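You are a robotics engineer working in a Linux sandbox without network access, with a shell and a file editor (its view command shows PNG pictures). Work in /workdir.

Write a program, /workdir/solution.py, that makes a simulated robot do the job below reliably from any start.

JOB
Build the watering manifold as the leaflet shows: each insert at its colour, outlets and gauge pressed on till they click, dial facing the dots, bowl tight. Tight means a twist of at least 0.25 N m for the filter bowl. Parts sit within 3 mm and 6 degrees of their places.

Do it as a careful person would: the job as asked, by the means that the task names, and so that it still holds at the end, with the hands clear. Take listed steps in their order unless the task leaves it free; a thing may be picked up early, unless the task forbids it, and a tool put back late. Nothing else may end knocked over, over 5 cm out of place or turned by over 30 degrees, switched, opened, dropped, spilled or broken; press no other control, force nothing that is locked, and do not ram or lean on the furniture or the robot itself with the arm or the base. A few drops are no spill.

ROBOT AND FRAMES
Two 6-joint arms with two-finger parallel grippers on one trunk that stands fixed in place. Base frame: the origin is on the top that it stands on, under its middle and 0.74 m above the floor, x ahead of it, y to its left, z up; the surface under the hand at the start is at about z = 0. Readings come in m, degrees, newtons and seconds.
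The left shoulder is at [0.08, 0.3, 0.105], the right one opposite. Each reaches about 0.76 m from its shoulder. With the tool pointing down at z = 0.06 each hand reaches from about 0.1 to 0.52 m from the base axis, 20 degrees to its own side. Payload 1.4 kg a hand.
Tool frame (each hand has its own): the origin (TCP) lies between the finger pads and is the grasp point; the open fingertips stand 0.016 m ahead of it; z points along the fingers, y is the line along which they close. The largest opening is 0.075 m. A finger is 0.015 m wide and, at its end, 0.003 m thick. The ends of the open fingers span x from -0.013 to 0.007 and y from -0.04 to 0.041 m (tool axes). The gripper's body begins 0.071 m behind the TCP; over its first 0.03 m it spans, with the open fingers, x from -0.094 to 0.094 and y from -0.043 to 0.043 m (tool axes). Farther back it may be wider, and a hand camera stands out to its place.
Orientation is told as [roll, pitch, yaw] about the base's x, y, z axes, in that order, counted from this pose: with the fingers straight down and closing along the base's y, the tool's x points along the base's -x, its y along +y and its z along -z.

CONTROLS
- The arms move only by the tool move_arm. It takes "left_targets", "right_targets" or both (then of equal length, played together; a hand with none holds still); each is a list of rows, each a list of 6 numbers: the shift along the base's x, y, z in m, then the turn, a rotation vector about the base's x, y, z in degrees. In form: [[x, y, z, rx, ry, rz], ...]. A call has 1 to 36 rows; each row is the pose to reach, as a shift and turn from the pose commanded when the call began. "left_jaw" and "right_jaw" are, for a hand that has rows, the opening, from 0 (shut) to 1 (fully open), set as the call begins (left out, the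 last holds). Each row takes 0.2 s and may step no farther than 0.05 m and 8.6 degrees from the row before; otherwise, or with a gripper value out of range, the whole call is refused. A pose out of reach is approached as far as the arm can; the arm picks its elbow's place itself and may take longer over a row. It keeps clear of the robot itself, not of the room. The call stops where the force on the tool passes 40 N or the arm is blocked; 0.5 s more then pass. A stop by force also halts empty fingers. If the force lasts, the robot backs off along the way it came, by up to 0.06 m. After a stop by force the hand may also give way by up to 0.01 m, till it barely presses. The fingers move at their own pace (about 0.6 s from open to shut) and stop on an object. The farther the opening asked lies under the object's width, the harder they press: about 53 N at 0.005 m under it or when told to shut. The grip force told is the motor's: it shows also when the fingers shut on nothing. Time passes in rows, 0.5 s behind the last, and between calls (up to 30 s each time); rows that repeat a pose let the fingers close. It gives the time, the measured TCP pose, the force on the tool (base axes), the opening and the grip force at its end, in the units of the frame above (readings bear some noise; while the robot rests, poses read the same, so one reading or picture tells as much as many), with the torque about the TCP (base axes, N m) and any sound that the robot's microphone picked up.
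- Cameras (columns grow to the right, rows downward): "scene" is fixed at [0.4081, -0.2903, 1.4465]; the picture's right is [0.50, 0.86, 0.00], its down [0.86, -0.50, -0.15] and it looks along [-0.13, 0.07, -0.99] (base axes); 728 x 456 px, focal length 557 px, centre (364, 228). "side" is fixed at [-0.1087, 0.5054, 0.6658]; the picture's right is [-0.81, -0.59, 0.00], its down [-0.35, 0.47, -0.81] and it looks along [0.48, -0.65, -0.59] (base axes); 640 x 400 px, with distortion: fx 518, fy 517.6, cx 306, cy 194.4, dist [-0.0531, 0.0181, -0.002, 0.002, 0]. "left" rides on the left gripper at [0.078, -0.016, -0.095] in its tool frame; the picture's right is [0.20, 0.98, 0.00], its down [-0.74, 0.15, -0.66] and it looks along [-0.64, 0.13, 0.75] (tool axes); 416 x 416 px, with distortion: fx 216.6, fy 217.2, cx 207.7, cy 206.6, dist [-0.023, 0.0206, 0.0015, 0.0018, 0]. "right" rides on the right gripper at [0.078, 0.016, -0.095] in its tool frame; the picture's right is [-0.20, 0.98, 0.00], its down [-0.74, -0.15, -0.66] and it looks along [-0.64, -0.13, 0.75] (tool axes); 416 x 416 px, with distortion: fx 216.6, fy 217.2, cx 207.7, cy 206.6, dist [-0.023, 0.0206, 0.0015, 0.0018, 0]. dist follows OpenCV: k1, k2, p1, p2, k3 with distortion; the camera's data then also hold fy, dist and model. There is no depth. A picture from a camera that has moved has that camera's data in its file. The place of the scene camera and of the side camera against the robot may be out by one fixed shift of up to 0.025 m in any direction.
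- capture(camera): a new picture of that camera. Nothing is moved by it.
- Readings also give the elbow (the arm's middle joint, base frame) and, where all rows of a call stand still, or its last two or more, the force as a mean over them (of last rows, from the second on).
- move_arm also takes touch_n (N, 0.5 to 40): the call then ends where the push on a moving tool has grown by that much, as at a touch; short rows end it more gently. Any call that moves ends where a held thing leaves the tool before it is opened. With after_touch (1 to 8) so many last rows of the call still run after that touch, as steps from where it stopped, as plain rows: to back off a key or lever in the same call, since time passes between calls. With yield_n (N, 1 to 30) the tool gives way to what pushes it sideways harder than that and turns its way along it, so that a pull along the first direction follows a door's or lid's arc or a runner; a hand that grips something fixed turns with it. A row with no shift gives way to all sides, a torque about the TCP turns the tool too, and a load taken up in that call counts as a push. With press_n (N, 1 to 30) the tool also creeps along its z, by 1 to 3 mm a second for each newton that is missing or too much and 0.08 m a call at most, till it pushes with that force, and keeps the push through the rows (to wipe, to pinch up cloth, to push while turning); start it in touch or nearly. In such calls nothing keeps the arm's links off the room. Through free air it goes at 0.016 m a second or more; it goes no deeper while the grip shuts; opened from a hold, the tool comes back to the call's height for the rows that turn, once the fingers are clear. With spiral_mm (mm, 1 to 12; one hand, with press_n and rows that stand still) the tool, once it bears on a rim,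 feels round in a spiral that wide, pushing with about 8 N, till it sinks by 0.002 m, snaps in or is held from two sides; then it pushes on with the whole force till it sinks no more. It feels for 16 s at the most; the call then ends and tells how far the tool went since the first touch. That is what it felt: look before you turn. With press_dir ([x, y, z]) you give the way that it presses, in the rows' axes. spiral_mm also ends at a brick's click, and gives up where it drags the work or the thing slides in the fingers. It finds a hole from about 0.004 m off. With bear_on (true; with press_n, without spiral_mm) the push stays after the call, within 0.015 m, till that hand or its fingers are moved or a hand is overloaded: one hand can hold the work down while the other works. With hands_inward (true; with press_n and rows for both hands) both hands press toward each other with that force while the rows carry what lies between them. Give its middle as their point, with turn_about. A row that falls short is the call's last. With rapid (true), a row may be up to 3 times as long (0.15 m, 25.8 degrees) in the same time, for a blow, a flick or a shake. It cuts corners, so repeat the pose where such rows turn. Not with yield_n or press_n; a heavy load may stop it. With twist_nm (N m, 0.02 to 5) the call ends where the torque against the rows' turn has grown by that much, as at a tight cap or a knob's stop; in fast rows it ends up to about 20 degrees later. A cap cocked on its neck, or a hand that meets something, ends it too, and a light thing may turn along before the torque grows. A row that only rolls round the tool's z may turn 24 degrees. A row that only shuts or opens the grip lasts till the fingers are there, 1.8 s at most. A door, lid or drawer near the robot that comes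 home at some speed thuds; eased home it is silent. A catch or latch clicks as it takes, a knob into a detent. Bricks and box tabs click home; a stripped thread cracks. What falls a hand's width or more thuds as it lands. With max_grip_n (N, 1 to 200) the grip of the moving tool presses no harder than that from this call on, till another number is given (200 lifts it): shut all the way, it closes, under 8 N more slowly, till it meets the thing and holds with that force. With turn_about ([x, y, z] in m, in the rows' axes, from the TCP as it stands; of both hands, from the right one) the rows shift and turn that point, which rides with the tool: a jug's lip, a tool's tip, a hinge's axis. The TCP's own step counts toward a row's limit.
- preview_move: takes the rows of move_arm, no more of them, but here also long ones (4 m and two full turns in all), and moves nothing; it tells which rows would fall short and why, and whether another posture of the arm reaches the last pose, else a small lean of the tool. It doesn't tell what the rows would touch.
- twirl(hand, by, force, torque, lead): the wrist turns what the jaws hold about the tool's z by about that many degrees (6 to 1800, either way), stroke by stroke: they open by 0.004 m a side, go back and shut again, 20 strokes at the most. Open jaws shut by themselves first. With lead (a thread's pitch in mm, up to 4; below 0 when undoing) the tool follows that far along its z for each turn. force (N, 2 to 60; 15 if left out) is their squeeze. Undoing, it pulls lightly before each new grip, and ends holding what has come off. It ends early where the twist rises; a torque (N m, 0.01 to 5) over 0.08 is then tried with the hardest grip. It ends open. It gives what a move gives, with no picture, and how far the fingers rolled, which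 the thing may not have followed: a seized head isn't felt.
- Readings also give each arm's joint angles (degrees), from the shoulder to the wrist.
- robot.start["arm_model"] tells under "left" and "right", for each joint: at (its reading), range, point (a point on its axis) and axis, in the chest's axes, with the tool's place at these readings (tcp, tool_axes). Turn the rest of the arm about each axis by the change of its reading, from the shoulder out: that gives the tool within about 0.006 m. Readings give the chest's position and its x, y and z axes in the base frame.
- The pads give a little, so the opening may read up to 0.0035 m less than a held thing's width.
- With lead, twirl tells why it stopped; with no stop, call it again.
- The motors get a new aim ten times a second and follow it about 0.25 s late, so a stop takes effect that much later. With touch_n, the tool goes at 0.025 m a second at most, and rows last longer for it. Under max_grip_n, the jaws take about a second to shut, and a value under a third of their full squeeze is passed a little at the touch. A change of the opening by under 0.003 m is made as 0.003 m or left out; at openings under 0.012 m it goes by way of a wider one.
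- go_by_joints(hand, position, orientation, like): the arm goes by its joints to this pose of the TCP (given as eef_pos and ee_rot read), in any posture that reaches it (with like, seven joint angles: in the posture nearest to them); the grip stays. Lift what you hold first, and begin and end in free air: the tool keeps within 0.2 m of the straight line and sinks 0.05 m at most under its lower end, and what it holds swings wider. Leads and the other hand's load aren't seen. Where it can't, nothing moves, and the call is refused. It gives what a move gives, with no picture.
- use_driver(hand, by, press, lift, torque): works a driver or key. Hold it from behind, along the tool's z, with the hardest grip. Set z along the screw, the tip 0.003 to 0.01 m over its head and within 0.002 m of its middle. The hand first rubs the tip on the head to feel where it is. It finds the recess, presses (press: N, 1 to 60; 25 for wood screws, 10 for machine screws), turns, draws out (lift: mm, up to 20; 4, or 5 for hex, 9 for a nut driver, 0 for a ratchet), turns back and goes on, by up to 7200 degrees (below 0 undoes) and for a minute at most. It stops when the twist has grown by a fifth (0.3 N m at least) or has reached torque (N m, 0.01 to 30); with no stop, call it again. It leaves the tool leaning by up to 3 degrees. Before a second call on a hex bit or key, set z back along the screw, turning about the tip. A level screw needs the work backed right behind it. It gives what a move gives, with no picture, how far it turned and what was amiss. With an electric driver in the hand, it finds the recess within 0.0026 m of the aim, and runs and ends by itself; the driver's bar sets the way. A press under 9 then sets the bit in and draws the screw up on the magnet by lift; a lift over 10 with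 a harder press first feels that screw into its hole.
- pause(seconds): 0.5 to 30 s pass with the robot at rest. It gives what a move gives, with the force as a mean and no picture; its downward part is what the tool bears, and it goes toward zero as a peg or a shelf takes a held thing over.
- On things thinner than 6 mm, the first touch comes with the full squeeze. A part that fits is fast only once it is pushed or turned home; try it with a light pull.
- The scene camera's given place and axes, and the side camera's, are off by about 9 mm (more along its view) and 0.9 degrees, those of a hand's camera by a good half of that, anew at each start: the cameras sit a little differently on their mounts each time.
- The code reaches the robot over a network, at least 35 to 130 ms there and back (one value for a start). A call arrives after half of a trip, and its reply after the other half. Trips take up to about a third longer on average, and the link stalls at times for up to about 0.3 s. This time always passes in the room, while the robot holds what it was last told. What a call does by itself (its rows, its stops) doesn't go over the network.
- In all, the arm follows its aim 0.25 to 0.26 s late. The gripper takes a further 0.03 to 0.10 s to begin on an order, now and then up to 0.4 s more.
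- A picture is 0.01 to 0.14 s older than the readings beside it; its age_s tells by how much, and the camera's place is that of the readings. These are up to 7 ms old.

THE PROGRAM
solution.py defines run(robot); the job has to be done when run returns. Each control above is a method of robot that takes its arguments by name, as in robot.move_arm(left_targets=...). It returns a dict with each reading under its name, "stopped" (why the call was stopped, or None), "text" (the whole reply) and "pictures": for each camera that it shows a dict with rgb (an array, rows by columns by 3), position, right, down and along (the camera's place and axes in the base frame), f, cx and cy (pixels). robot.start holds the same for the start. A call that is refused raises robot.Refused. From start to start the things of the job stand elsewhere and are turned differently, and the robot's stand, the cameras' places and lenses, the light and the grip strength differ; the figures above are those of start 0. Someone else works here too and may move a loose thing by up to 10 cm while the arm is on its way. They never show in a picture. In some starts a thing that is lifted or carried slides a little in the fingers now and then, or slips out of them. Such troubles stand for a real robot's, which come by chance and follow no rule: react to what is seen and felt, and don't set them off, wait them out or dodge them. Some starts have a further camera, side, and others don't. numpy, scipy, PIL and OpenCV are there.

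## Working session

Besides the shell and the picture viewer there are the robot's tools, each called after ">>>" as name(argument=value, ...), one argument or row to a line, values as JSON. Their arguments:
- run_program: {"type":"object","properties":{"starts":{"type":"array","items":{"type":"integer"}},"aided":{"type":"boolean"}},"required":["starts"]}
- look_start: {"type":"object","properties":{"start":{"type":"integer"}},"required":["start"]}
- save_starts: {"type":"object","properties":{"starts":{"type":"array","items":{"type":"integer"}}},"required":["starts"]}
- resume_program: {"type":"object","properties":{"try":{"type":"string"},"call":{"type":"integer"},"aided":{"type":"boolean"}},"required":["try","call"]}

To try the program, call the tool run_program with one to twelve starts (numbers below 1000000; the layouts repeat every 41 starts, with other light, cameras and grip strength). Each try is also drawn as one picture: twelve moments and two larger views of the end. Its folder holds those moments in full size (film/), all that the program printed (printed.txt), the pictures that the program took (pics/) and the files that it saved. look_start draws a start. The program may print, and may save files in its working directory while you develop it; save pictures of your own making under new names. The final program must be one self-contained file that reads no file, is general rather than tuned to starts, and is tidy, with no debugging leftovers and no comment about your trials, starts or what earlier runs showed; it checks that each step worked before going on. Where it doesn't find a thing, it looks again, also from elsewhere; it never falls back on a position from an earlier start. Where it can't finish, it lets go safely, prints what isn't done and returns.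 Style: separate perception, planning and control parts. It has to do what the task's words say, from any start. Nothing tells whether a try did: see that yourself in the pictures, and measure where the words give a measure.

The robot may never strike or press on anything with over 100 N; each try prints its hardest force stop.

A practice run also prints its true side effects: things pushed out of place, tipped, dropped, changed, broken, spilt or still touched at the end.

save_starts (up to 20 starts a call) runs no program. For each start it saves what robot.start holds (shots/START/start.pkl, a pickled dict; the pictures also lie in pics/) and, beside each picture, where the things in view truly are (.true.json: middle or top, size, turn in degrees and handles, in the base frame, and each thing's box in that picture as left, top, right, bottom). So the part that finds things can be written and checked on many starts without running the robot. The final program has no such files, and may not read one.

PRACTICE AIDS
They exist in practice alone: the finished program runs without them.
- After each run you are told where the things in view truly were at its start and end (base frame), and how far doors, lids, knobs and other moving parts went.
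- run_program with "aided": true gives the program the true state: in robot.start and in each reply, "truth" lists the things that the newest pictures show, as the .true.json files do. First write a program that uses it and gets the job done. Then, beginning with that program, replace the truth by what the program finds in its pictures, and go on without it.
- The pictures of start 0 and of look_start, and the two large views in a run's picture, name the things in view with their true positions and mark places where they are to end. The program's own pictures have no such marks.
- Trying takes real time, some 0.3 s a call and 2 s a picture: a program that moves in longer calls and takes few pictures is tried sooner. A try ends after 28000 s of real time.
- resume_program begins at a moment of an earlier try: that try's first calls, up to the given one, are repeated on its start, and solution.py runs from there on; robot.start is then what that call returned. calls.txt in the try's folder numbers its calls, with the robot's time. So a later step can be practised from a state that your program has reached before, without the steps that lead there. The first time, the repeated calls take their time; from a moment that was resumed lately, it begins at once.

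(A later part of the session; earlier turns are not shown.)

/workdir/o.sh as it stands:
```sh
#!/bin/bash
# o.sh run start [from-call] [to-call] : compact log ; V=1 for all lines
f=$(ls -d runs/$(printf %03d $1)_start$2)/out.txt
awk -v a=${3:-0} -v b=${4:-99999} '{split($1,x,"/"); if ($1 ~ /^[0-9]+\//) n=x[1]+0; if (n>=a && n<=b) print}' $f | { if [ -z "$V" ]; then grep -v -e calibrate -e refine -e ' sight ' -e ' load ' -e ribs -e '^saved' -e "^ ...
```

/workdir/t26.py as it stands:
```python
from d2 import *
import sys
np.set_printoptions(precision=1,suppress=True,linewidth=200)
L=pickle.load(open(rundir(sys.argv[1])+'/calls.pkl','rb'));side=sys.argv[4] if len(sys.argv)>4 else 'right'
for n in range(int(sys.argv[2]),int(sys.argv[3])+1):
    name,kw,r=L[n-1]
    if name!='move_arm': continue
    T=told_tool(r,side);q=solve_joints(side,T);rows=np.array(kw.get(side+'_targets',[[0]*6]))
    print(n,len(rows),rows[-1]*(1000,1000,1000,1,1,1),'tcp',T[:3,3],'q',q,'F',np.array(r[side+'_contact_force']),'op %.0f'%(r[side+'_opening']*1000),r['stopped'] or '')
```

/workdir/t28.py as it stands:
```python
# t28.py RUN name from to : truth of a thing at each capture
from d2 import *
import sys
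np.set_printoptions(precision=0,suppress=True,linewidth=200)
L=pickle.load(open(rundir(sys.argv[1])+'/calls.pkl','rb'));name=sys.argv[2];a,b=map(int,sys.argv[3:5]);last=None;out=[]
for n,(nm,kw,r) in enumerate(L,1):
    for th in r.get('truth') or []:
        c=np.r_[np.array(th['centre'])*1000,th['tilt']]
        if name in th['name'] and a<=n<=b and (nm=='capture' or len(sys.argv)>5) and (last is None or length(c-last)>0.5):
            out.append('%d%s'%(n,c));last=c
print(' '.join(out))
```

```bash
cd /workdir; sed -n 1,400p src/d_planning.py
```

```text
# ======================================================================================
# Planning
# ======================================================================================

# ----- The room that the robot takes. -----

def lattice(low, high, spacing):
    """Points on the faces of a box."""
    lines = [np.linspace(a, b, int(np.ceil((b - a) / spacing)) + 1) for a, b in zip(low, high)]
    points = np.array(list(itertools.product(*lines)))
    return points[(np.isclose(points, low) | np.isclose(points, high)).any(1)]


@functools.lru_cache(maxsize=None)
def hand_points(side, narrowest, widest):
    """Points of the hand in the tool frame, for a range of openings, and a margin for each."""
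    points = []
    for z in (16, 13, 9, 4, -2, -9, -17, -26, -38, -51, -64):
        back = max(-7 - (FINGER_TIP - z) * 88 / 67, -95)
        outer = widest / 2 + np.interp(-z, -FINGER_Z, FINGER_THICK)
        for x in np.linspace(back, 7, int((7 - back) / (4.5 + (FINGER_TIP - z) / 8)) + 2):
            points += [(x, sign * y, z) for sign in (-1, 1) for y in {narrowest / 2, widest / 2, outer}]
    aside = 16 if side == "right" else -16
    camera = [(x, aside + y, z) for x, z in ((86, -86), (101, -108), (90, -125), (62, -102), (35, -115))
              for y in (-18, 0, 18)]
    points = np.vstack([points, lattice((-92, -45, -130), (4, 45, -71), 20), camera])
    return points, 1 + 6 * np.minimum((FINGER_TIP - points[:, 2]) / 90, 1)


def limb_points(links):
    """Centres of balls of LIMB_RADIUS that hold the forearm, the wrist and the motor that juts from it."""
    elbow, crank = links[2][:3, 3], place(links[2], (-60, 0, 60))
    wrist = place(links[3], [(0, 0, 74), (-40, 0, 74), (-80, 0, 62), (-80, 0, 86)])
    return np.vstack([elbow, np.linspace(crank, links[3][:3, 3], 4), wrist, place(links[5], (0, 0, 30))])


LIMB_RADIUS = 42.0


def to_segment(points, start, end):
    line = end - start
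    return length(points - start - np.outer(np.clip((points - start) @ line / (line @ line), 0, 1), line))


def fixed_solids(board):
    """The walls, the arms' feet and the mast between them."""
    solids = [Solid(shift(*point), np.array([radius, radius, 45.0]), True)
              for point, radius in zip(MAST, (55, 40, 40, 40, 40, 40, 40, 90, 90))]
    solids += [Solid(board @ shift(*(WORK_AREA[1] + 130) * side), np.array([*(2000 - 1900 * side), 2000.0]))
               for side in np.eye(2)]
    for x, y, _ in ARM_BASE.values():
        solids += [Solid(shift(x, y, 10), np.array([42.0, 105, 12])),
                   Solid(shift(x, y, 80), np.array([90.0, 90, 80]), True)]
    return solids


def arm_solids(side, joints):
    links = link_poses(side, joints)
    balls = np.vstack([np.linspace(links[1][:3, 3], links[2][:3, 3], 4), limb_points(links)])
    return [Solid(shift(*ball), np.full(3, LIMB_RADIUS + 12), True) for ball in balls] + [
        Solid(links[-1] @ shift(-44, 0, -57), np.array([62.0, 70, 83])),
        Solid(links[-1] @ shift(60, 0, -105), np.array([55.0, 45, 35]))]


def clearances(arm, room, joints, hand):
    """Height of the hand over the bench, and the gaps of hand and arm to the room and to itself."""
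    links = arm.calibration.foot @ link_poses(arm.side, joints + arm.calibration.error(joints))
    local, margins = hand
    points, limbs = place(links[-1], local), limb_points(links)
    own = min(to_segment(points, links[1][:3, 3], links[2][:3, 3]).min(), to_segment(points, *limbs[[1, 4]]).min())
    gaps = np.r_[room.gaps(points, margins), room.gaps(limbs, LIMB_RADIUS), own - LIMB_RADIUS]
    return min((points[:, 2] - margins).min(), limbs[:, 2].min() - LIMB_RADIUS), gaps


def least_gap(arm, room, tool, hand):
    """The room that the arm has with its tool at this pose; far below zero if it doesn't reach there."""
    joints = arm.joints_for(tool)
    return clearances(arm, room, joints, hand)[1].min() if joint_margin(joints) > -1 else -np.inf


def backed(tool, way):
    """The pose so many mm up from this one, in the plane of the pads, so that the fingers pass by a part."""
    return shift(*way * unit(UP - tool[2, 1] * tool[:3, 1])) @ tool


# ----- Routes through free air. -----

def raised(arm, joints, hand, height):
    """Joints that hold the hand's lowest point at the height, straight up if the arm can."""
    tool = arm.calibration.tool(joints)
    if place(tool, hand[0])[:, 2].min() >= height:
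        return joints
    outward = unit((tool[:3, 3] - ARM_BASE[arm.side]) * (1, 1, 0))
    ways = itertools.product(range(0, 61, 5), range(-75, 151, 25))
    for tilt, back in sorted(ways, key=lambda way: way[0] + abs(way[1]) / 2):
        pose = nudged(tool, np.r_[-back * outward, tilt * np.cross(outward, UP)])
        option = arm.joints_for(shift(z=height - place(pose, hand[0])[:, 2].min()) @ pose)
        if joint_margin(option) > 1:
            return option
    return joints


def is_free(arm, room, path, hand, wanted):
    """Whether the path keeps the wanted gap, or near its ends the gap that it has there."""
    steps = [path[0]]
    for start, end in zip(path, path[1:]):
        count = int(np.abs((end - start) * (1, 1, 1, 0.6, 0.5, 0.3)).max() / 2.5) + 1
        steps += list(np.linspace(start, end, count + 1)[1:])
    run = np.r_[0, np.cumsum(np.abs(np.diff(steps, axis=0)).max(1))]

    def least(joints):
        height, gaps = clearances(arm, room, joints, hand)
        return min(height, gaps.min())

    needed = np.minimum(wanted, np.minimum(least(steps[0]) + run / 2, least(steps[-1]) + (run[-1] - run) / 2) - 3)
    order = np.random.default_rng(0).permutation(len(steps))
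    return all(least(steps[k]) >= needed[k] for k in order)


def plan_route(arm, room, goal, hand, cruise=95.0):
    """Joint waypoints from where the arm is to the goal: up, across and down. None if there is none."""
    start, random = arm.joints, np.random.default_rng(0)
    for wanted in (18, 8):
        for height in cruise + np.array([0, 35, 70, 120, 180]):
            first, last = raised(arm, start, hand, height), raised(arm, goal, hand, height)
            path = [start, first, raised(arm, (first + last) / 2, hand, height), last, goal]
            if is_free(arm, room, path, hand, wanted):
                return path[1:]
        for scatter in np.linspace(5, 40, 120):
            first, last = (raised(arm, end, hand, random.uniform(0, cruise + 60)) for end in (start, goal))
            middle = np.clip((first + last) / 2 + random.normal(size=6) * scatter, JOINT_LOW + 3, JOINT_HIGH - 3)
            path = [start, first, raised(arm, middle, hand, cruise), last, goal]
            if is_free(arm, room, path, hand, wanted):
                return path[1:]
    return None


# ----- Places to look from and to wait at. -----

def stretch(joints):
    """A cost for an elbow that is nearly straight, where the arm sways and is hard to steer."""
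    return np.maximum(48 - joints[..., 2], 0) / 8


OPEN_SPOTS = ((0.03, -0.36, 1), (0.03, -0.65, 1), (-0.5, -0.4, 1), (0.5, -0.4, 1))     # of a hand's picture, best first


def aimed(arm, point, tools, distances, spot=OPEN_SPOTS[0]):
    """Joints that put the point at a spot of the picture, and the lines of sight."""
    mount = arm.calibration.mount
    sights = tools[:, :3, :3] @ mount[:3, :3] @ unit(np.array(spot))
    tools[:, :3, 3] = point - sights * distances[:, None] - tools[:, :3, :3] @ mount[:3, 3]
    return arm.joints_for(tools), sights


def viewpoints(arm, room, point, hand, distances=(170, 210, 260, 330), slant=0.0, avoid=None, axis=None):
    """Joint angles that show the point at about the slant from above, the handiest first.

    They keep away from the eye that is to be avoided, and look along the axis if one is given.
    """
    radial = heading(point - ARM_BASE[arm.side])
    options = np.array(list(itertools.product(distances, range(-105, 106, 15), range(-65, 36, 10), (-25, 0, 25))))
    tools = np.array([hand_pose(point, radial + yaw, pitch) @ turn(0, roll) for _, yaw, pitch, roll in options])
    for spot in OPEN_SPOTS:
        joints, sights = aimed(arm, point, tools, options[:, 0], spot)
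        cost = (options[:, 0] / 50 + np.abs(np.arccos(-sights[:, 2]) / RAD - slant) / 12
                + length((joints - arm.joints) / 120) + np.abs(options[:, 3]) / 50 + stretch(joints))
        if avoid is not None:
            cost += 6 * np.exp(-length(sights - unit(point - avoid)) ** 2 / 0.25)
        if axis is not None:
            cost += 25 * np.maximum(0.6 - np.abs(sights @ axis), 0)
        reachable = np.flatnonzero(joint_margin(joints) > 3)
        for k in reachable[np.argsort(cost[reachable])]:
            height, gaps = clearances(arm, room, joints[k], hand)
            ray = point - np.outer(np.arange(55, options[k, 0], 8), sights[k])
            if height > 45 and gaps.min() > 20 and room.gaps(ray).min() > 6:
                yield joints[k]


def calibration_views(arm, room, board, hand, seed, count=9):
    """Postures that show the board and differ much from one another, in the order of a short tour."""
    random = np.random.default_rng(seed)
    points = place(board, random.uniform((-240, -10, 30), (80, -10, 30), (4000, 3)))
    tools = np.array([hand_pose(point, heading(point - ARM_BASE[arm.side]) + random.uniform(-100, 100),
                                random.uniform(-55, 35)) @ turn(0, random.uniform(-30, 30)) for point in points])
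    distances = np.linspace(170, 420, len(points))
    joints, sights = aimed(arm, points, tools, distances)
    options = []
    for k in np.flatnonzero((joint_margin(joints) > 5) & (stretch(joints) < 1) & (sights[:, 2] < -0.55)):
        if distances[k] > 300 and len(options) > 150:
            break
        height, gaps = clearances(arm, room, joints[k], hand)
        if height > 85 and gaps.min() > 20:
            options.append(joints[k])
    if not options:
        return []
    options, weights = np.array(options), np.array([1.5, 1, 1, 1, 1.5, 0.6])
    plainest = np.argmin(np.abs(options[:, 4:]).sum(1) + np.abs(options[:, 1:4].sum(1) - 165))
    chosen = [options[plainest]]
    while len(chosen) < count:
        chosen.append(options[np.min([length((options - other) * weights) for other in chosen], axis=0).argmax()])
    tour = [chosen.pop(0)]
    while chosen:
        tour.append(chosen.pop(np.argmin(length(np.array(chosen) - tour[-1]))))
    return tour


def bench_grid(world, spacing, nearest, farthest, border):
    """Points of the work area, less a border, at such a distance from an arm's foot."""
    grid = np.dstack(np.meshgrid(np.arange(10.0, 720, spacing), np.arange(-760.0, 500, spacing), 0)).reshape(-1, 3)
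    reach = np.min([length((grid - base)[:, :2]) for base in ARM_BASE.values()], axis=0)
    return grid[(within_work_area(world.board, grid) > border) & (reach > nearest) & (reach < farthest)]


def search_points(world, start):
    """Where to look for a lost part, from the start outward."""
    large = Room([solid for thing in world.things if thing.kind in ("board", "leaflet", "case") for solid in thing.solids])
    points = [point for point in bench_grid(world, 150, 60, 640, 40) + 15 * UP if large.gaps(point[None]).min() > -20]
    return sorted([start, *points], key=lambda point: length(point - start))


def folded(swing):
    return np.array([swing, -35.0, 105, 80, 0, 0])


# ----- Where the parts go. -----

@dataclass(eq=False)
class Seat:
    """A part's place on the board, told by the height of its foot."""
    kind: str
    name: str
    x: float
    clear: float            # just over its place
    entered: float          # as deep as it goes without force, or as the hand takes it
    home: float
    tilt: float = 90.0      # the most that the hand may be tilted on it
    lead_in: float = 1.5    # how far under the clear height a peg has to be in line
    fast: bool = False      # whether the part in it has been pushed or turned home

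    @property
    def caught(self):
        """The height under which a part has found its way in."""
        return min((self.clear + self.entered) / 2, self.entered + 14)

    def pose(self, board, height=None):
        return board @ shift(self.x, 0, self.home if height is None else height)

    def holds(self, board, pose):
        """Whether a part at this pose stands in the seat, though perhaps not all the way down, or turned."""
        miss = gap(self.pose(board), pose)
        return length(miss[:2]) < 3.5 and miss[2] < self.clear - self.home - 1.5 and lean(pose) < 14

    def has_cocked(self, board, part):
        """Whether the part is a ring that is part of the way down the neck."""
        aside = length((part.middle - self.pose(board)[:3, 3])[:2])
        return part.kind == "ring" and aside < 6 and part.middle[2] < NECK_TOP + 1

    def is_filled(self, board, pose):
        miss = gap(self.pose(board), pose)
        return length(miss[:2]) < 3 and -3 < miss[2] < 2.1 and lean(pose) < 5 and (self.kind != "gauge" or abs(miss[5]) < 4)


def leaflet_steps():
    """The seats that each step of the leaflet fills."""
    ports = list(zip(COLOURS, PORT_X))
    return [[Seat(colour, f"{colour} insert", x, PORT_TOP, 52, 43) for colour, x in ports],
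            [Seat("outlet", f"outlet at the {colour} dot", x, 71, 43, 42) for colour, x in ports],
            [Seat("ring", "seal ring", HEAD_X, NECK_TOP, 58, 42)],
            [Seat("screen", "filter screen", HEAD_X, NECK_TOP, 43, 42, lead_in=-0.8)],
            [Seat("bowl", "filter bowl", HEAD_X, 115, 57, BOWL_HOME, tilt=26)],
            [Seat("gauge", "gauge", GAUGE_X, GAUGE_PORT_TOP, 47, 44)]]


def over_seat(seat, board, hold, mount, spin, height):
    """The tool's pose for a part at this height over its seat.

    A peg comes to its hole along the camera's line of sight, since a picture tells well what
    is in line, but not so well how far off it is.
    """
    tool = seat.pose(board, height) @ turn(2, spin) @ inverse(hold)
    if seat.kind in PEGS:
        sight = tool[:3, :3] @ (hold - mount)[:3, 3]
        slope = sight[:2] / max(-sight[2], length(sight[:2]))
        tool[:2, 3] -= slope * np.clip(height - seat.clear, -seat.lead_in, 4)
    return tool


def stroke_ends(arm, room, hand, tool_at, now):
    """The spins between which the hand can turn freely, to either side of the present one."""
    ends = []
    for step in (6, -6):
        spin = now
        while abs(spin - now) < 260:
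            joints = arm.joints_for(tool_at(spin + step))
            if joint_margin(joints) < 3 or clearances(arm, room, joints, hand)[1].min() < 3:
                break
            spin += step
        ends.append(spin)
    return ends


@dataclass(eq=False)
class Station:
    """A way for a part to rest. Any of the poses will do; the hand comes and goes from rise mm above."""
    poses: np.ndarray
    rise: float = 25.0
    cost: float = 0.0
    seat: Seat = None       # if the part is to be entered there


def spins(kind, pose):
    """The poses that look the same as this one."""
    return np.array([pose @ turn(2, angle) for angle in ([0] if kind == "gauge" else range(0, 360, 15))])


def free_spots(world, room, count=7):
    """Points of the bench with bare room around them, spread over where the arms reach well."""
    grid = bench_grid(world, 20, 170, 450, 120)
    free = np.array([room.gaps(point[None] + 10 * UP, enough=110).min() for point in grid])
    keep = (free > 62) & world.seen_bare(grid)
    merit = free - 0.05 * length(grid - world.board[:3, 3]) + 0.3 * np.minimum(within_work_area(world.board, grid), 240)
    grid, merit, spots = grid[keep], merit[keep], []
    while len(grid) and len(spots) < count:
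        spots.append(grid[merit.argmax()])
        far = length(grid - spots[-1]) > 105
        grid, merit = grid[far], merit[far]
    return spots


def resting_stations(kind, spots, lying_too):
    """Where a part can be put down in order to take it again in another way."""
    stations = []
    for x, y, _ in spots:
        if kind != "gauge":
            stations.append(Station(spins(kind, flat(x, y, 0)), cost=1.5))
        if lying_too and kind not in ("ring", "screen"):
            stations += [Station(spins(kind, lying(kind, x, y, yaw, 0, flip)), cost=2.0)
                         for yaw in range(0, 360, 30) for flip in range(1 + (kind == "gauge"))]
    return stations


def seat_stations(seat, board):
    """The seat as the end of a part's way and, for the gauge, as a stand in which it faces some other way."""
    depth = seat.entered if seat.kind == "ring" else seat.home
    pose, rise = seat.pose(board, depth), seat.clear - depth + 8
    stands = [Station(spins(seat.kind, pose @ turn(2, yaw)), rise, 2.0 * (yaw > 0), seat)
              for yaw in range(0, 360 if seat.kind == "gauge" else 1, 20)]
    return stands[0], stands[1:]


# ----- Grasps, and chains of them that bring a part to its place. -----

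@dataclass(eq=False)
class Grasp:
    """hold is the part's pose in the tool frame."""
    hold: np.ndarray
    width: float
    opening: float
    cost: float = 0.0

    @property
    def tilt(self):
        """Of the hand against the part's axis; positive if that raises the camera."""
        return np.arctan2(self.hold[0, 2], -self.hold[2, 2]) / RAD


SHALLOW, TIP, PAD, HALFWAY, DEEP, DEEPEST = (0, 19), (1, 12.5), (-1, 10), (-1, 4), (-5, 0), (-9, -14)
ACROSS = (-70, -90, -110, 70, 90, 110)
TILTS = (0, -12, -24, -34, -42, -50, -58, 12, 24, 34, 40, 46, 54, *ACROSS, -122, -132, -141, 124)


def by_the_ends(tall, pad):
    return [(tall, shift(z=tall / 2) @ turn(0, way), pad, (0, 5, 10), 2) for way in (90, -90)]


# For each part: the width that is gripped, where on the part that is, which spot of the pads goes there,
# the hand's tilts, and a cost. The ring is soft, so it is taken by its wall. The costly grips get parts out
# of corners and from afar.
GRIPS = {
    **dict.fromkeys(COLOURS, [(17, shift(z=z), pad, TILTS, cost)
                              for z, pad, cost in ((20, PAD, 0), (21, TIP, 0.1), (24, TIP, 0.2))] + by_the_ends(28, PAD)),
    "outlet": [(30, shift(z=z), pad, TILTS, cost)
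               for z, pad, cost in ((26, PAD, 0), (30, PAD, 0.1), (22, DEEP, 0.2), (28, TIP, 0.3))]
              + [(30, shift(z=12), TIP, (-90, -110, -132, -141), 1)] + by_the_ends(54, HALFWAY),
    "ring": [(8.5, shift(0, y, 3), (0, FINGER_TIP), [0], 0) for y in (-23.7, 23.7)],
    "screen": [(24, shift(z=z), PAD, TILTS, cost) for z, cost in ((56, 0), (42, 0.1))],
    "bowl": [(49, shift(z=z), pad, TILTS, cost) for z, pad, cost in ((52, PAD, 0), (50, DEEP, 0.1), (45, DEEPEST, 0.2))]
            + [(49, shift(z=z), TIP, TILTS[13:], 1) for z in (28, 56)],
    "gauge": [(20, flat(0, 0, spin, 45), PAD, TILTS, 0) for spin in (0, 180)]
             + [(44, flat(0, 0, spin, 45), pad, TILTS, cost) for spin in (90, -90) for pad, cost in ((PAD, 0.3), (TIP, 0.4))]
             + [(44, shift(z=45) @ turn(1, skew) @ turn(2, spin), pad, tilts, cost)
                for skew in (-50, -25, 0, 25, 50) for spin in (90, -90)
                for pad, tilts, cost in ((TIP, ACROSS, 1), (SHALLOW, (-80, -90, -100, 80, 90, 100), 2))]
             + [(14, flat(0, 0, spin, 16), TIP, (90, 110), 1.5) for spin in (90, -90)],
}
```

```bash
cd /workdir; sed -n 400,620p src/d_planning.py
```

```text
@functools.lru_cache(maxsize=None)
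def grasps_for(kind):
    grasps = []
    for width, spot, (x, z), tilts, cost in GRIPS[kind]:
        for tilt, (slack, extra) in itertools.product(tilts, ((13, 0), (7, 0.8))):
            tool = spot @ DOWN @ turn(1, tilt) @ shift(-x, 0, -z)
            grasps.append(Grasp(inverse(tool), width, width + slack, cost + extra))
    return grasps


def between_fingers(hold, meant):
    """Where closing fingers put a part that lay a little off the hold that was meant."""
    middle = place(inverse(meant), (0, 0, 10))
    return nudged(meant, gap(meant, hold, middle) * (1, 0, 1, 0, 1, 0), (0, 0, 10))


@dataclass
class Transfer:
    """One pick and one put, each as the pose of the tool, and the cost of the chain that it begins."""
    arm: object
    grasp: Grasp
    pick: np.ndarray
    put: np.ndarray
    station: Station
    is_last: bool
    cost: float

    def spin(self, board):
        """How the part is turned against the board where it is put."""
        return heading((inverse(board) @ self.put @ self.grasp.hold)[:, 0])


def posture_costs(arm, station, grasps):
    """For each grasp and pose of a station: the tool's pose, the joints and how awkward they are."""
    tools = station.poses[None] @ np.array([inverse(grasp.hold) for grasp in grasps])[:, None]
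    joints = arm.joints_for(tools)
    margin = np.minimum(joint_margin(joints), joint_margin(arm.joints_for(shift(z=station.rise) @ tools)))
    cost = 1.5 * np.exp(-margin / 4) + np.abs(joints[..., 5]) / 400 + 3 * np.abs(tools[..., 2, 1]) + stretch(joints)
    if station.seat is not None:
        tilts = np.array([[grasp.tilt] for grasp in grasps])
        cost = cost + np.abs(tilts) / 60 + np.maximum(-tilts - 20, 0) / 25
        cost = np.where(np.abs(tilts) > station.seat.tilt, np.inf, cost)
    possible = (margin > 1.5) & (tools[..., 2, 2] < -0.4) & (np.abs(tools[..., 2, 1]) < 0.5)
    return tools, joints, np.where(possible, cost, np.inf)


def blindness(arm, room, station, tool):
    """A cost for something that stands between the hand's camera and the station's seat, or its part."""
    eye = (tool @ arm.calibration.mount)[:3, 3] + station.rise * UP
    if station.seat is None:
        return 2.5 * (room.gaps(np.linspace(place(tool, (0, 0, 4)), eye, 15)).min() < 0)
    return 1.0 * (room.gaps(np.linspace(np.r_[station.poses[0][:2, 3], station.seat.clear + 3], eye, 15)).min() < 0)


def overhang(arm, room, joints, hand):
    """A cost for something that is in the way as the hand rises from a posture."""
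    return 4.0 * any(clearances(arm, room, raised(arm, joints, hand, height), hand)[1].min() < 0 for height in (60, 110))


def plan_transfer(kind, stations, arms, rooms, give=0.0, held=None, regrasp=False):
    """The first transfer of the best chain from the first station to the last, or None.

    The chain is chosen by the cost of its postures; its clearances are then checked, and it
    is chosen anew until all its links have been checked. The hand may overlap things by give.
    If the part is held already, held is the arm and the grasp that the chain begins with; it
    may then fall the last few mm onto the bench. With regrasp, that grasp goes to no seat.
    """
    grasps = grasps_for(kind) + ([held[1]] if held else [])
    holds = list(itertools.product(range(len(arms)), range(len(grasps))))
    postures = [[posture_costs(arm, station, grasps) for arm in arms] for station in stations]
    costs = np.array([np.concatenate([cost.min(1) for _, _, cost in row]) for row in postures])
    hold_costs = np.array([2 + arms[a].reluctance + grasps[g].cost for a, g in holds])
    rest_costs = np.array([station.cost for station in stations])
    checked = {}
    if held:
        first = holds.index((arms.index(held[0]), len(grasps) - 1))
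        costs[0] = np.inf
        costs[0, first], checked[0, first] = 0, None
        costs[[regrasp and station.seat is not None for station in stations], first] = np.inf

    def check(node, hold):
        a, g = holds[hold]
        tools, joints, cost = (table[g] for table in postures[node][a])
        hand = hand_points(arms[a].side, grasps[g].width, grasps[g].opening)
        lowest = -0.3 - give / 3 if g < len(grasps_for(kind)) else -8
        costs[node, hold], checked[node, hold] = np.inf, None
        for k in np.argsort(cost):
            if cost[k] >= costs[node, hold] - 0.1:
                break
            height, gaps = clearances(arms[a], rooms[a], joints[k], hand)
            if height > lowest and gaps.min() > -give:
                total = cost[k] + np.exp(-gaps / 4).sum() + max(-height, 0) / 4
                total += blindness(arms[a], rooms[a], stations[node], tools[k])
                total += overhang(arms[a], rooms[a], joints[k], hand)
                if total < costs[node, hold]:
                    costs[node, hold], checked[node, hold] = total, tools[k]

    while True:
        to_go = np.r_[np.full(len(stations) - 1, np.inf), 0]
        for _ in range(4):
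            putting = costs + (to_go + rest_costs)[:, None]
            putting[0] = np.inf
            picking = costs + hold_costs + putting.min(0)
            to_go[:-1] = picking.min(1)[:-1]
        if np.isinf(to_go[0]):
            return None
        node, links = 0, []
        while node != len(stations) - 1 and len(links) < 10:
            hold = picking[node].argmin()
            links += [(node, hold), (putting[:, hold].argmin(), hold)]
            node = links[-1][0]
        unchecked = [link for link in links if link not in checked]
        if not unchecked:
            a, g = holds[links[0][1]]
            transfer = Transfer(arms[a], grasps[g], checked[links[0]], checked[links[1]], stations[links[1][0]],
                                len(links) == 2, to_go[0])
            transfer.chain = [(arms[holds[h][0]].side[0], round(grasps[holds[h][1]].tilt), round(lean(stations[n].poses[0]))) for n, h in links[1::2]]  #DBG
            return transfer
        for link in set(unchecked):
            check(*link)


def room_for(arm, arms, world, without=None):
    """What an arm has to keep clear of, with the other arm where it waits."""
    others = [solid for other in arms if other is not arm for solid in arm_solids(other.side, other.waiting)]
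    return Room(fixed_solids(world.board) + others + world.solids(without))


def plan_part(part, seat, arms, world, held=None, regrasp=False):
    """The next transfer on a part's way to its seat: straight there if that is handy, else by way of the bench."""
    rooms = [room_for(arm, arms, world, part) for arm in arms]
    first = Station(spins(part.kind, part.pose))
    last, stands = seat_stations(seat, world.board)
    best = plan_transfer(part.kind, [first, last], arms, rooms, 0, held, regrasp)
    if best is not None and best.cost < 8:
        return best
    spots = free_spots(world, rooms[0])
    for lying_too, give, enough in ((False, 0, 12), (True, 0, np.inf), (True, 2, np.inf), (True, 4, np.inf)):
        stations = [first, *resting_stations(part.kind, spots, lying_too), *stands, last]
        best = plan_transfer(part.kind, stations, arms, rooms, give, held, regrasp)
        if best is not None and best.cost < enough:
            break
    return best


def plan_put_down(part, arms, world, held):
    """A transfer that lays the held part on a free spot of the bench: at rest, or else as low as it goes. Or None."""
    rooms = [room_for(arm, arms, world, part) for arm in arms]
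    spots = free_spots(world, rooms[0])
    tipped = [Thing(part.kind, hand_pose(np.zeros(3), 0, pitch) @ held[1].hold) for pitch in range(-45, 36, 10)]
    tipped.sort(key=lambda thing: thing.middle[2] - thing.points[:, 2].min())
    lowered = [shift(*-thing.middle[:2], -thing.points[:, 2].min()) @ thing.pose for thing in tipped]
    unsteady = [Station(np.array([flat(x, y, yaw) @ pose for yaw in range(0, 360, 30)]))
                for pose in lowered for x, y, _ in spots]
    for station in resting_stations(part.kind, spots, True) + unsteady:
        transfer = plan_transfer(part.kind, [Station(spins(part.kind, part.pose)), station], arms, rooms, 2, held)
        if transfer is not None:
            return transfer
    return None


def roomier(room, hand, tool, least):
    """A level shift of at least so many mm, and little more, that gives the hand more room."""
    points = place(tool, hand[0])
    steps = np.vstack([circle(least + extra, count=16) for extra in (0, 1, 2)])
    return shift(*min(steps, key=lambda step: np.exp(-room.gaps(points + step, hand[1]) / 2).sum() + 0.1 * length(step)))


def first_free(arm, room, hand, options, least=3.0):
    """The first of the options, each a run of tool poses, that the arm can go through. None if there is none."""
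    def is_clear(joints):
        height, gaps = clearances(arm, room, joints, hand)
        return height > 0 and gaps.min() > least

    for tools in options:
        path = arm.joints_for(np.array(tools))
        if joint_margin(path).min() > 2 and stretch(path).max() < 3 and all(map(is_clear, path)):
            return tools
    return None


def plan_turn(arm, room, hand, pivot, angle):
    """Tool poses that turn the hand by the angle about the vertical through the pivot, either way round."""
    tool, ways = arm.tool, (angle, angle - 360 * np.sign(angle))
    steps = (np.linspace(0, way, int(abs(way) / 6) + 2)[1:] for way in ways)
    options = ([nudged(tool, np.r_[0, 0, 0, step * UP], pivot) for step in way] for way in steps)
    return first_free(arm, room, hand, options, 0)


def plan_rake(arm, room, part):
    """Tool poses that lay the shut fingers, turned on their side, over a far part and draw it in."""
    outward = unit((part.middle - ARM_BASE[arm.side]) * (1, 1, 0))
    tip = np.r_[part.middle[:2], max(part.points[:, 2].max() - 10, 8)]
    options = []
    for beyond, pitch, roll in itertools.product((40, 32, 24, 16, 10), (-56, -62, -68), (90, -90)):
        tool = hand_pose(tip + beyond * outward, heading(outward), pitch) @ turn(2, roll) @ shift(z=-FINGER_TIP)
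        options.append([shift(z=30) @ tool, tool, shift(*-(2 * beyond + 15) * outward) @ tool])
    return first_free(arm, room, hand_points(arm.side, 0, 0), options)


def plan_tamp(arm, room, seat, board, ring):
    """Tool poses that bring the fingertips down beside the neck, one of them onto the ring's high side."""
    hand, centre = hand_points(arm.side, TAMP_OPENING, TAMP_OPENING), seat.pose(board)[:3, 3]
    yaws = [heading(ring.pose[:, 2]) + side + skew for skew in (0, 20, -20, 40, -40, 60, -60) for side in (90, -90)]
    return first_free(arm, room, hand, ([hand_pose(centre + (FINGER_TIP + z) * UP, yaw, pitch) for z in (35, 26, 8)]
                                        for yaw in yaws for pitch in (0, -20)))


TAMP_OPENING = 46
```

```bash
cd /workdir; V=1 ./o.sh 35 317 690 792 | cut -c1-260 | head -120; ./py t28.py 35:317 bowl 700 792 | head -60
```

```text
691/1003s calibrate [-59 24 81 39 13 -11.] (177 0.686 [-1.3 -3.2 -0.2 0.2 0.3 -0.1])
694/1008s calibrate [-77 -6 93 58 -11 20.] None
697/1014s calibrate [-90 -1 87 70 -33 85.] (172 0.649 [-1.5 -0.6 -0.7 0.4 -0.3 0.2])
700/1018s calibrate [-66 6 105 37 3 100.] (114 0.594 [-0.9 -0.1 -0.5 0.1 1.6 0.2])
703/1023s calibrate [-77 41 51 68 -11 88.] (220 0.818 [0.9 1.1 1 0 -0.3 0.1])
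706/1028s calibrate [-50 32 56 78 28 67.] (68 0.636 [-1.9 -2.3 -2.8 -1.4 -0.5 0.7])
709/1035s calibrate [-41 40 49 80 35 -56.] (245 0.866 [0.1 0.5 -0.4 -0.2 -0.3 -0.1])
712/1040s calibrate [-75 10 100 34 -25 -66.] (145 0.729 [0.9 0.9 2.3 0.4 -1 0.2])
715/1046s ribs 0.03142527 0.00833092
715/1046s refine bowl [540.3 1.1 25.4] lean 90 90 False 111 0.917
715/1046s ribs 0.018393897 0.024594665
715/1046s refine bowl [532.8 -4.8 38.5] lean 0 0 False 10 0.0649
715/1046s fetch [539 2.6 25.3] 90 10.6 ((l 54 0) (r -12 0)) [-43.1 0 40.6] 62
720/1055s pregrasp [0 0 0 0 0 0.] 0 0
720/1055s agreement (-3.0 1.0178754)
filter bowl: it isn't where it was seen
720/1055s SETBACK it isn't where it was seen 
724/1060s ribs 0.016964633 0.03828216
724/1060s refine bowl [587.1 67.3 25.4] lean 90 90 False 113 0.764
724/1060s refine gauge [566.4 -166.4 9.8] lean 90 90 False 22.6 0.46
724/1060s refine gauge [566.4 -166.4 9.8] lean 90 90 False 22.6 0.46
724/1060s fetch [588.1 68.8 25.1] 90.2 15 ((r -122 90) (r -50 0) (r -12 0)) [24.7 0 -2.3] 62
730/1079s pregrasp [2.5 1 3.6 -0.5 -0.2 1.3] 143 0.769
730/1079s agreement (1.8995763 1.0143315)
 # 734 move_arm {'the right upper arm leant on something, up to 5 N': ''}
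735/1084s reached [0 0.] [-1.1 -0.1 5.3 0.4 -0.5 -0.] [-6.5 -3.7 -1.8]
 # 741 move_arm {'the right upper arm leant on something, up to 9 N': ''}
 # 742 move_arm {'the right upper arm leant on something, up to 8 N': ''}
743/1091s reached [-0.4 -2.] [1.9 1.7 7.7 0.6 -1.1 0.] [-6.4 -3.7 -0.5]
748/1096s reached [-0.7 -3.4] [-0.1 0.3 -0.4 -0.1 0.2 0.] [2 1.2 -0.2]
749/1099s gripped 0
filter bowl: the fingers didn't get hold of it
750/1100s SETBACK the fingers didn't get hold of it 
755/1116s ribs 0.007963761 0.049818262
755/1116s refine bowl [670.2 116.5 25.4] lean 90 90 False 117 0.775
filter bowl: the hand can't get at it
755/1116s SETBACK the hand can't get at it 
760/1133s ribs 0.024657937 0.050934013
760/1133s refine bowl [670.3 112.9 25.4] lean 90 90 False 35 0.254
760/1133s ribs 0.008190789 0.048846547
760/1133s refine bowl [677.3 121.4 25.6] lean 90 90 False 39 0.31
760/1133s ribs 0.016913485 0.043057885
760/1133s refine bowl [683.5 126.4 25.4] lean 90 90 False 25 0.21
760/1133s ribs 0.008190789 0.048846547
760/1133s refine bowl [677.3 121.4 25.6] lean 90 90 False 39 0.31
760/1133s refine gauge [734 62.2 9.8] lean 90 90 False 28.3 0.568
760/1133s refine gauge [729.1 248 9.8] lean 90 90 False 14.8 0.385
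760/1133s ribs 0.008190789 0.048846547
760/1133s refine bowl [677.3 121.4 25.6] lean 90 90 False 39 0.31
763/1140s ribs 0.00430876 0.03438587
763/1140s refine bowl [670.3 128.7 25.4] lean 90 90 False 91 0.892
763/1140s ribs 0.004313523 0.034295227
763/1140s refine bowl [669.3 125.4 25.6] lean 90 90 False 91 0.883
filter bowl: the hand can't get at it
763/1140s SETBACK the hand can't get at it 
767/1153s ribs 0.03168312 0.005296149
767/1153s refine bowl [673.5 125.1 25.4] lean 90 90 False 92 0.92
767/1153s ribs 0.0053236703 0.03300872
767/1153s refine bowl [671.4 126.2 25.6] lean 90 90 False 92 0.911
filter bowl: the hand can't get at it
767/1153s SETBACK the hand can't get at it 
772/1169s ribs 0.052851677 0.0054374393
772/1169s refine bowl [677.8 117 25.4] lean 90 90 False 93 0.775
772/1169s ribs 0.012977167 0.004601695
772/1169s refine bowl [661.9 123.3 38.5] lean 0 180 False 22 0.185
772/1169s ribs 0.009898836 0.055076882
772/1169s refine bowl [674.9 117.9 25.5] lean 90 90 False 96 0.793
772/1169s refine gauge [743.3 61.2 9.8] lean 90 90 False 8.7 0.246
772/1169s refine gauge [743.3 -31.9 9.8] lean 90 90 False 12 0.236
772/1169s refine gauge [743.3 58.9 9.8] lean 90 90 False 7.4 0.209
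772/1169s refine gauge [743.3 -31.9 9.8] lean 90 90 False 12 0.236
filter bowl: the hand can't get at it
772/1169s SETBACK the hand can't get at it 
773/1178s ===== filter bowl
776/1187s ribs 0.0049604285 0.032969628
776/1187s refine bowl [670.2 128.7 25.4] lean 90 90 False 92 0.893
776/1187s ribs 0.005008784 0.03303433
776/1187s refine bowl [670.2 125.5 25.7] lean 90 90 False 93 0.903
filter bowl: the hand can't get at it
776/1187s SETBACK the hand can't get at it 
781/1203s ribs 0.006289455 0.057729628
781/1203s refine bowl [674.2 117.5 25.4] lean 90 90 False 107 0.877
781/1203s ribs 0.012554093 0.007036144
781/1203s refine bowl [662.6 124.3 38.5] lean 0 180 False 23 0.193
781/1203s ribs 0.0062430934 0.058325052
781/1203s refine bowl [673.6 118 25.6] lean 90 90 False 108 0.893
781/1203s refine gauge [740.9 67.3 9.8] lean 90 90 False 13.1 0.295
781/1203s refine gauge [740.9 -6.6 9.8] lean 90 90 False 11 0.228
781/1203s refine gauge [734.1 71.8 9.8] lean 90 90 False 14.7 0.247
781/1203s refine gauge [740.9 -6.6 9.8] lean 90 90 False 11 0.228
filter bowl: the hand can't get at it
781/1203s SETBACK the hand can't get at it 
785/1221s ribs 0.0043754796 0.030297833
785/1221s refine bowl [671.3 126 25.4] lean 90 90 False 95 0.922
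785/1221s ribs 0.0044418518 0.029475363
785/1221s refine bowl [670.1 123.6 25.7] lean 90 90 False 95 0.922
filter bowl: the hand can't get at it
785/1221s SETBACK the hand can't get at it 
789/1236s ribs 0.05217977 0.011852768
789/1236s refine bowl [675.7 116.3 25.4] lean 90 90 False 82 0.713
789/1236s ribs 0.008920833 0.002151966
789/1236s refine bowl [667.5 128.3 38.5] lean 0 180 False 24 0.218
789/1236s ribs 0.007005778 0.052835222
789/1236s refine bowl [674.9 118.3 25.6] lean 90 90 False 102 0.857
789/1236s refine gauge [744.2 62.3 9.8] lean 90 90 False 8.7 0.241
789/1236s refine gauge [744.2 -32.3 9.8] lean 90 90 False 14.6 0.287
789/1236s refine gauge [744.2 62.3 9.8] lean 90 90 False 8.7 0.241
789/1236s refine gauge [744.2 -32.3 9.8] lean 90 90 False 14.6 0.287
filter bowl: the hand can't get at it
789/1236s SETBACK the hand can't get at it 
Not done: filter bowl, gauge
END 792 1251.8 259.647060648
700[552.   6.  25.  91.] 720[598.  74.  25.  91.] 755[673. 121.  25.  91.]
```

```bash
cd /workdir; V=1 ./o.sh 35 301 265 300 | cut -c1-260 | head -60; ./py t26.py 35:301 278 292 | cut -c1-260
```

```text
268/390s load [-0.3 -0.5 -0.9 0 0.7 -0.] 27 0.458 15.1
268/390s sight (93 0.782 [0.8 -1.1 0 -0.2 0.2 -0.])
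268/390s fastened [-0.5 1.7 -0.5]
272/394s sight (96 0.85 [0.9 -1.2 1.3 0.9 0 -0.])
272/394s verify white insert [-0.2 0.5 0 0.7 -0.1 2.3] 48 0.923 ((insert [425 41 58.] 3 24))
272/394s agreement (2.754541 1.0705315)
272/394s fetch [436.4 36.2 57.] 0.666 3.38 ((r -24 0)) [10.8 0 34.4] 30
276/399s pregrasp [1.5 -2 0.1 0.1 0.1 0.1] 49 0.98
276/399s agreement (2.943338 1.0645378)
281/404s reached [0 0.] [0.1 -0.8 0.8 -0.5 0.1 0.] [1.6 1.7 0.7]
282/405s gripped 15.5
283/407s push 5 [0.1 -1.2 -1.] 0.555 [2.9 0.8 9.6]
284/408s push 10 [-0.3 -1.9 -2.2] 0.289 [1.1 0.8 13.7]
285/409s push 16 [-1.5 -3.1 -4.] 0.365 [-0.6 -0.2 17.4]
286/410s push 22 [-3.7 -4.6 -7.2] 1.12 [-0.9 0.2 23.1]
287/412s push 28 [-4.3 -5.6 -13.] 1.94 [1.6 0 28.2]
 # 288 move_arm {'stopped': 'stopped in row 1 (right hand): the arm was blocked; the commanded pose is now the measured one'}
white insert: the right arm was stopped in row 1 (right hand): the arm was blocked; the commanded pose is now the measured one
288/412s SETBACK the right arm was stopped in row 1 (right hand): the arm was blocked; the commanded pose is now the measured one 
292/416s load [-0.5 -0.4 -1.1 0.3 -0.2 -0.1] 33 0.6 15.5
292/416s deliver 2.87 ((r -23 0))
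295/419s load [-0.5 -0.4 -1 0.3 -0.2 -0.1] 34 0.618 15.5
295/419s sight (107 0.991 [-0.4 0.1 1.3 -0.4 0.3 0.2])
298/422s load [-0.5 -0.4 -1.1 0.3 -0.1 -0.1] 32 0.582 15.5
298/422s sight (108 1 [-0.1 -0.1 0.4 -0.1 0.2 -0.])
278 1 [ 1.   5.7 10.2  1.3 -1.2 -0.1] tcp [422.   29.8  88.8] q [40.8 39.5 60.1 58.2 -4.9 -1.7] F [-3.2 -1.9 -2.4] op 30 
279 1 [ 0.4  0.6  1.2  0.2 -0.1 -0. ] tcp [423.2  29.7  90.2] q [40.7 39.4 60.  58.1 -5.1 -1.7] F [-1.1 -0.3 -1.5] op 30 
280 1 [ 0.6 -0.2  0.2  0.1 -0.  -0. ] tcp [425.1  31.1  93.2] q [40.6 39.4 59.4 58.1 -5.1 -1.7] F [-2.1 -0.8 -0.2] op 30 
281 2 [ -3.1  -1.7 -22.1  -0.7   0.9  -0. ] tcp [423.6  31.3  78.2] q [40.8 39.5 62.6 55.3 -5.1 -1.6] F [1.6 1.7 0.7] op 30 
282 1 [0. 0. 0. 0. 0. 0.] tcp [422.5  32.3  78.4] q [40.8 39.4 62.6 55.3 -5.3 -1.5] F [1.4 0.5 0.7] op 16 
283 3 [-15.4 -13.  -30.2  -5.3   4.9   0.5] tcp [421.2  32.9  77.1] q [41.1 39.5 62.7 55.3 -5.2 -1.6] F [2.9 0.8 9.6] op 16 
284 3 [-12.3  -8.7 -20.5  -3.4   3.4   0.3] tcp [420.8  32.4  75.9] q [41.1 39.6 62.9 55.3 -5.  -1.8] F [ 1.1  0.8 13.7] op 16 
285 3 [-14.3 -12.2 -22.1  -3.9   4.    0.2] tcp [419.7  31.5  74.2] q [41.2 39.7 62.9 55.7 -4.7 -1.7] F [-0.6 -0.2 17.4] op 16 
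286 3 [-15.  -12.6 -19.9  -4.    4.    0.1] tcp [417.6  30.4  71.1] q [41.4 39.9 63.2 55.9 -4.3 -1.7] F [-0.9  0.2 23.1] op 16 
287 3 [-15.8 -12.4 -18.6  -3.8   3.9   0.2] tcp [417.1  30.   65.3] q [41.6 40.5 63.3 55.8 -3.8 -1.8] F [ 1.6  0.  28.2] op 16 
288 6 [ 65.   54.4  95.7  16.5 -18.8  -0.2] tcp [421.1  33.9  76.6] q [41.5 39.5 62.8 55.1 -4.2 -1.5] F [ 0.1 -0.3  2.9] op 16 stopped in row 1 (right hand): the arm was blocked; the commanded pose is now the measured one
289 2 [ 1.9 -0.7 50.  -0.2  0.2 -0. ] tcp [422.1  33.5  79.8] q [41.4 45.4 51.4 64.9 -4.3 -1.7] F [ -1.6  -2.  -14. ] op 16 
290 4 [ -0.8   0.9 -21.   -2.7   3.    0.2] tcp [422.8  34.3  79.8] q [41.4 49.1 44.5 70.  -4.2 -1.7] F [-1.5 -0.2 -7.6] op 16 
```

```bash
cd /workdir; ./py t26.py 35:317 724 752 | cut -c1-230; ls runs/035_start317/*.jpg | tail -28 | head -12; cat m3.py
```

```text
725 1 [0. 0. 0. 0. 0. 0.] tcp [ 150.8 -431.5  230. ] q [-55.2 -35.2 105.4  79.9   0.2  -0.1] F [-1.7 -0.4 -1.8] op 75 
726 1 [0 0 0 0 0 0] tcp [ 150.9 -431.5  230.1] q [-55.2 -35.1 105.3  79.9   0.2  -0. ] F [-1.1 -0.8 -0.9] op 75 
727 32 [ 432.6  490.3 -173.7  -39.7  -29.6  165.8] tcp [585.5  56.4  67.8] q [ 29.6  58.6  40.3  45.6 -31.7 -86.5] F [2.4 1.9 1. ] op 75 
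731 1 [ 9.   1.9  1.1  0.2 -0.5  1.4] tcp [593.9  60.2  61.8] q [ 29.4  64.4  30.5  50.3 -32.3 -88.1] F [-6.5 -2.6 -1.2] op 62 
732 2 [  6.9   2.9 -14.3  -0.2  -0.   -0.1] tcp [602.   64.2  53.5] q [ 29.4  68.1  25.7  50.6 -32.3 -88.4] F [-5.6 -3.3 -0.8] op 62 
733 1 [-2.1 -2.3 -7.7 -0.4  1.  -0.5] tcp [598.9  62.8  47.2] q [ 29.4  67.6  27.4  50.3 -32.4 -88.3] F [-4.7 -2.  -0.7] op 62 
734 1 [ 3.8  1.8  6.9  0.7 -1.3 -0.1] tcp [601.7  64.2  46.6] q [ 29.4  68.7  25.8  50.4 -32.3 -88.2] F [3.9 2.3 3.6] op 62 
735 1 [-2.3 -1.2  4.5 -0.2  0.3  0.1] tcp [600.1  62.4  53.2] q [ 29.3  66.9  27.9  50.  -32.3 -88.3] F [-6.5 -3.7 -1.8] op 62 
736 1 [-6.7 -6.8 12.1 -0.2  0.2  0.4] tcp [587.   54.7  36. ] q [ 29.3  65.6  32.1  51.2 -32.4 -88.3] F [6.8 4.2 0. ] op 62 
737 1 [ 3.9  2.1 10.8  0.7 -1.4  0.1] tcp [596.5  59.3  76.5] q [ 29.2  63.4  29.9  50.6 -32.4 -88.8] F [0.2 0.3 0.4] op 62 
738 1 [ -5.8  -2.1 -22.1  -1.3   2.8  -0.2] tcp [592.4  57.   59.9] q [ 29.2  64.2  30.8  51.1 -32.4 -88.8] F [-6.9 -4.1 -1.4] op 62 
739 1 [ 4.5  2.4 13.3  1.  -1.9  0.1] tcp [593.7  57.7  59.6] q [ 29.2  64.8  29.9  51.2 -32.4 -88.8] F [3.3 1.9 1.1] op 62 
740 2 [  4.9   3.1 -20.9  -0.3   0.8  -0.3] tcp [599.7  61.   48.8] q [ 29.2  67.1  28.2  50.  -32.4 -88.6] F [-6.5 -3.7 -0.8] op 62 
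741 1 [ 1.1 -0.4 -0.8  0.1 -0.3 -0.2] tcp [602.2  62.1  55. ] q [ 29.2  67.6  26.2  50.6 -32.4 -88.6] F [-7.7 -3.8 -0.2] op 62 
742 1 [-3.3 -1.5 -7.  -0.7  1.2  0.1] tcp [597.6  60.   37.5] q [ 29.2  68.1  28.   50.5 -32.3 -88.4] F [3.9 2.7 3.4] op 62 
743 1 [ 4.6  3.2 20.2  1.4 -2.4  0.1] tcp [602.2  62.8  55.7] q [ 29.2  67.3  26.8  50.2 -32.4 -88.5] F [-6.4 -3.7 -0.5] op 62 
744 1 [-8.8 -8.2  5.1 -0.7  1.2  0.1] tcp [590.1  55.1  47.8] q [ 29.1  65.4  30.5  51.9 -32.4 -88.6] F [7.1 3.4 0.7] op 62 
745 1 [ 2.7  1.2  7.9  0.3 -0.7  0.2] tcp [595.   56.2  64.8] q [ 29.   64.4  29.6  51.5 -32.4 -88.6] F [-5.8 -2.4 -1. ] op 62 
746 1 [ -6.1  -0.  -16.2  -1.1   2.    0.3] tcp [590.3  54.2  51.2] q [ 29.1  65.   30.6  52.1 -32.4 -89.1] F [-7.1 -3.5 -0.3] op 62 
747 1 [ 5.   2.4 17.5  1.3 -2.1  0.1] tcp [595.4  56.5  69.2] q [ 29.   64.6  28.4  52.3 -32.5 -89.1] F [-5.6 -2.8 -0.7] op 62 
748 3 [  6.2   3.3 -25.3  -0.3   0.7  -0.6] tcp [600.2  59.7  47.3] q [ 29.   68.1  26.3  51.3 -32.5 -88.7] F [ 2.   1.2 -0.2] op 62 
749 1 [0. 0. 0. 0. 0. 0.] tcp [600.9  60.5  42.5] q [ 29.1  68.1  27.5  50.1 -32.5 -88.7] F [-2.1 -1.1 -0.2] op 0 
750 1 [0. 0. 0. 0. 0. 0.] tcp [604.4  62.8  47.6] q [ 29.1  68.1  27.   49.2 -32.5 -88.7] F [-2.3  0.  -0.1] op 62 
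751 2 [ 3.5  0.2 55.3  3.6 -5.4  0.1] tcp [603.2  61.5  85.4] q [ 29.   61.6  33.2  46.2 -32.8 -88.8] F [7.  2.7 1.9] op 62 
752 33 [ -35.4  -32.2   13.4  -44.7 -104.7  112.3] tcp [567.9  28.7 102.4] q [ 22.9  52.3  48.8  48.5 -23.3 103. ] F [6.6 3.2 1. ] op 62 
runs/035_start317/p096_pregrasp.jpg
runs/035_start317/p097_load.jpg
runs/035_start317/p098_load.jpg
runs/035_start317/p099_load.jpg
runs/035_start317/p100_load.jpg
runs/035_start317/p101_verify.jpg
runs/035_start317/p102_inspect_screen.jpg
runs/035_start317/p103_pregrasp.jpg
runs/035_start317/p104_load.jpg
runs/035_start317/p105_load.jpg
runs/035_start317/p106_load.jpg
runs/035_start317/p107_load.jpg
# m3.py run:start/k[f] ... : mixed shots
import sys
from d2 import *
ims=[];names=[];n=len(sys.argv)-1;cols=min(n,4);px=390 if n>2 else 640
for a in sys.argv[1:]:
    r,k=a.split('/');v,th=loadshot(r,k.rstrip('f'));im=drawn(v,th,px/v.size[1]) if k[-1]=='f' else zoom(v,th,px)
    ims.append(im[:,(im.shape[1]-px)//2:][:,:px] if n>2 else im);names.append(a+' '+v.name[5:])
mont(ims,'v/a.png',cols,1,names)
```

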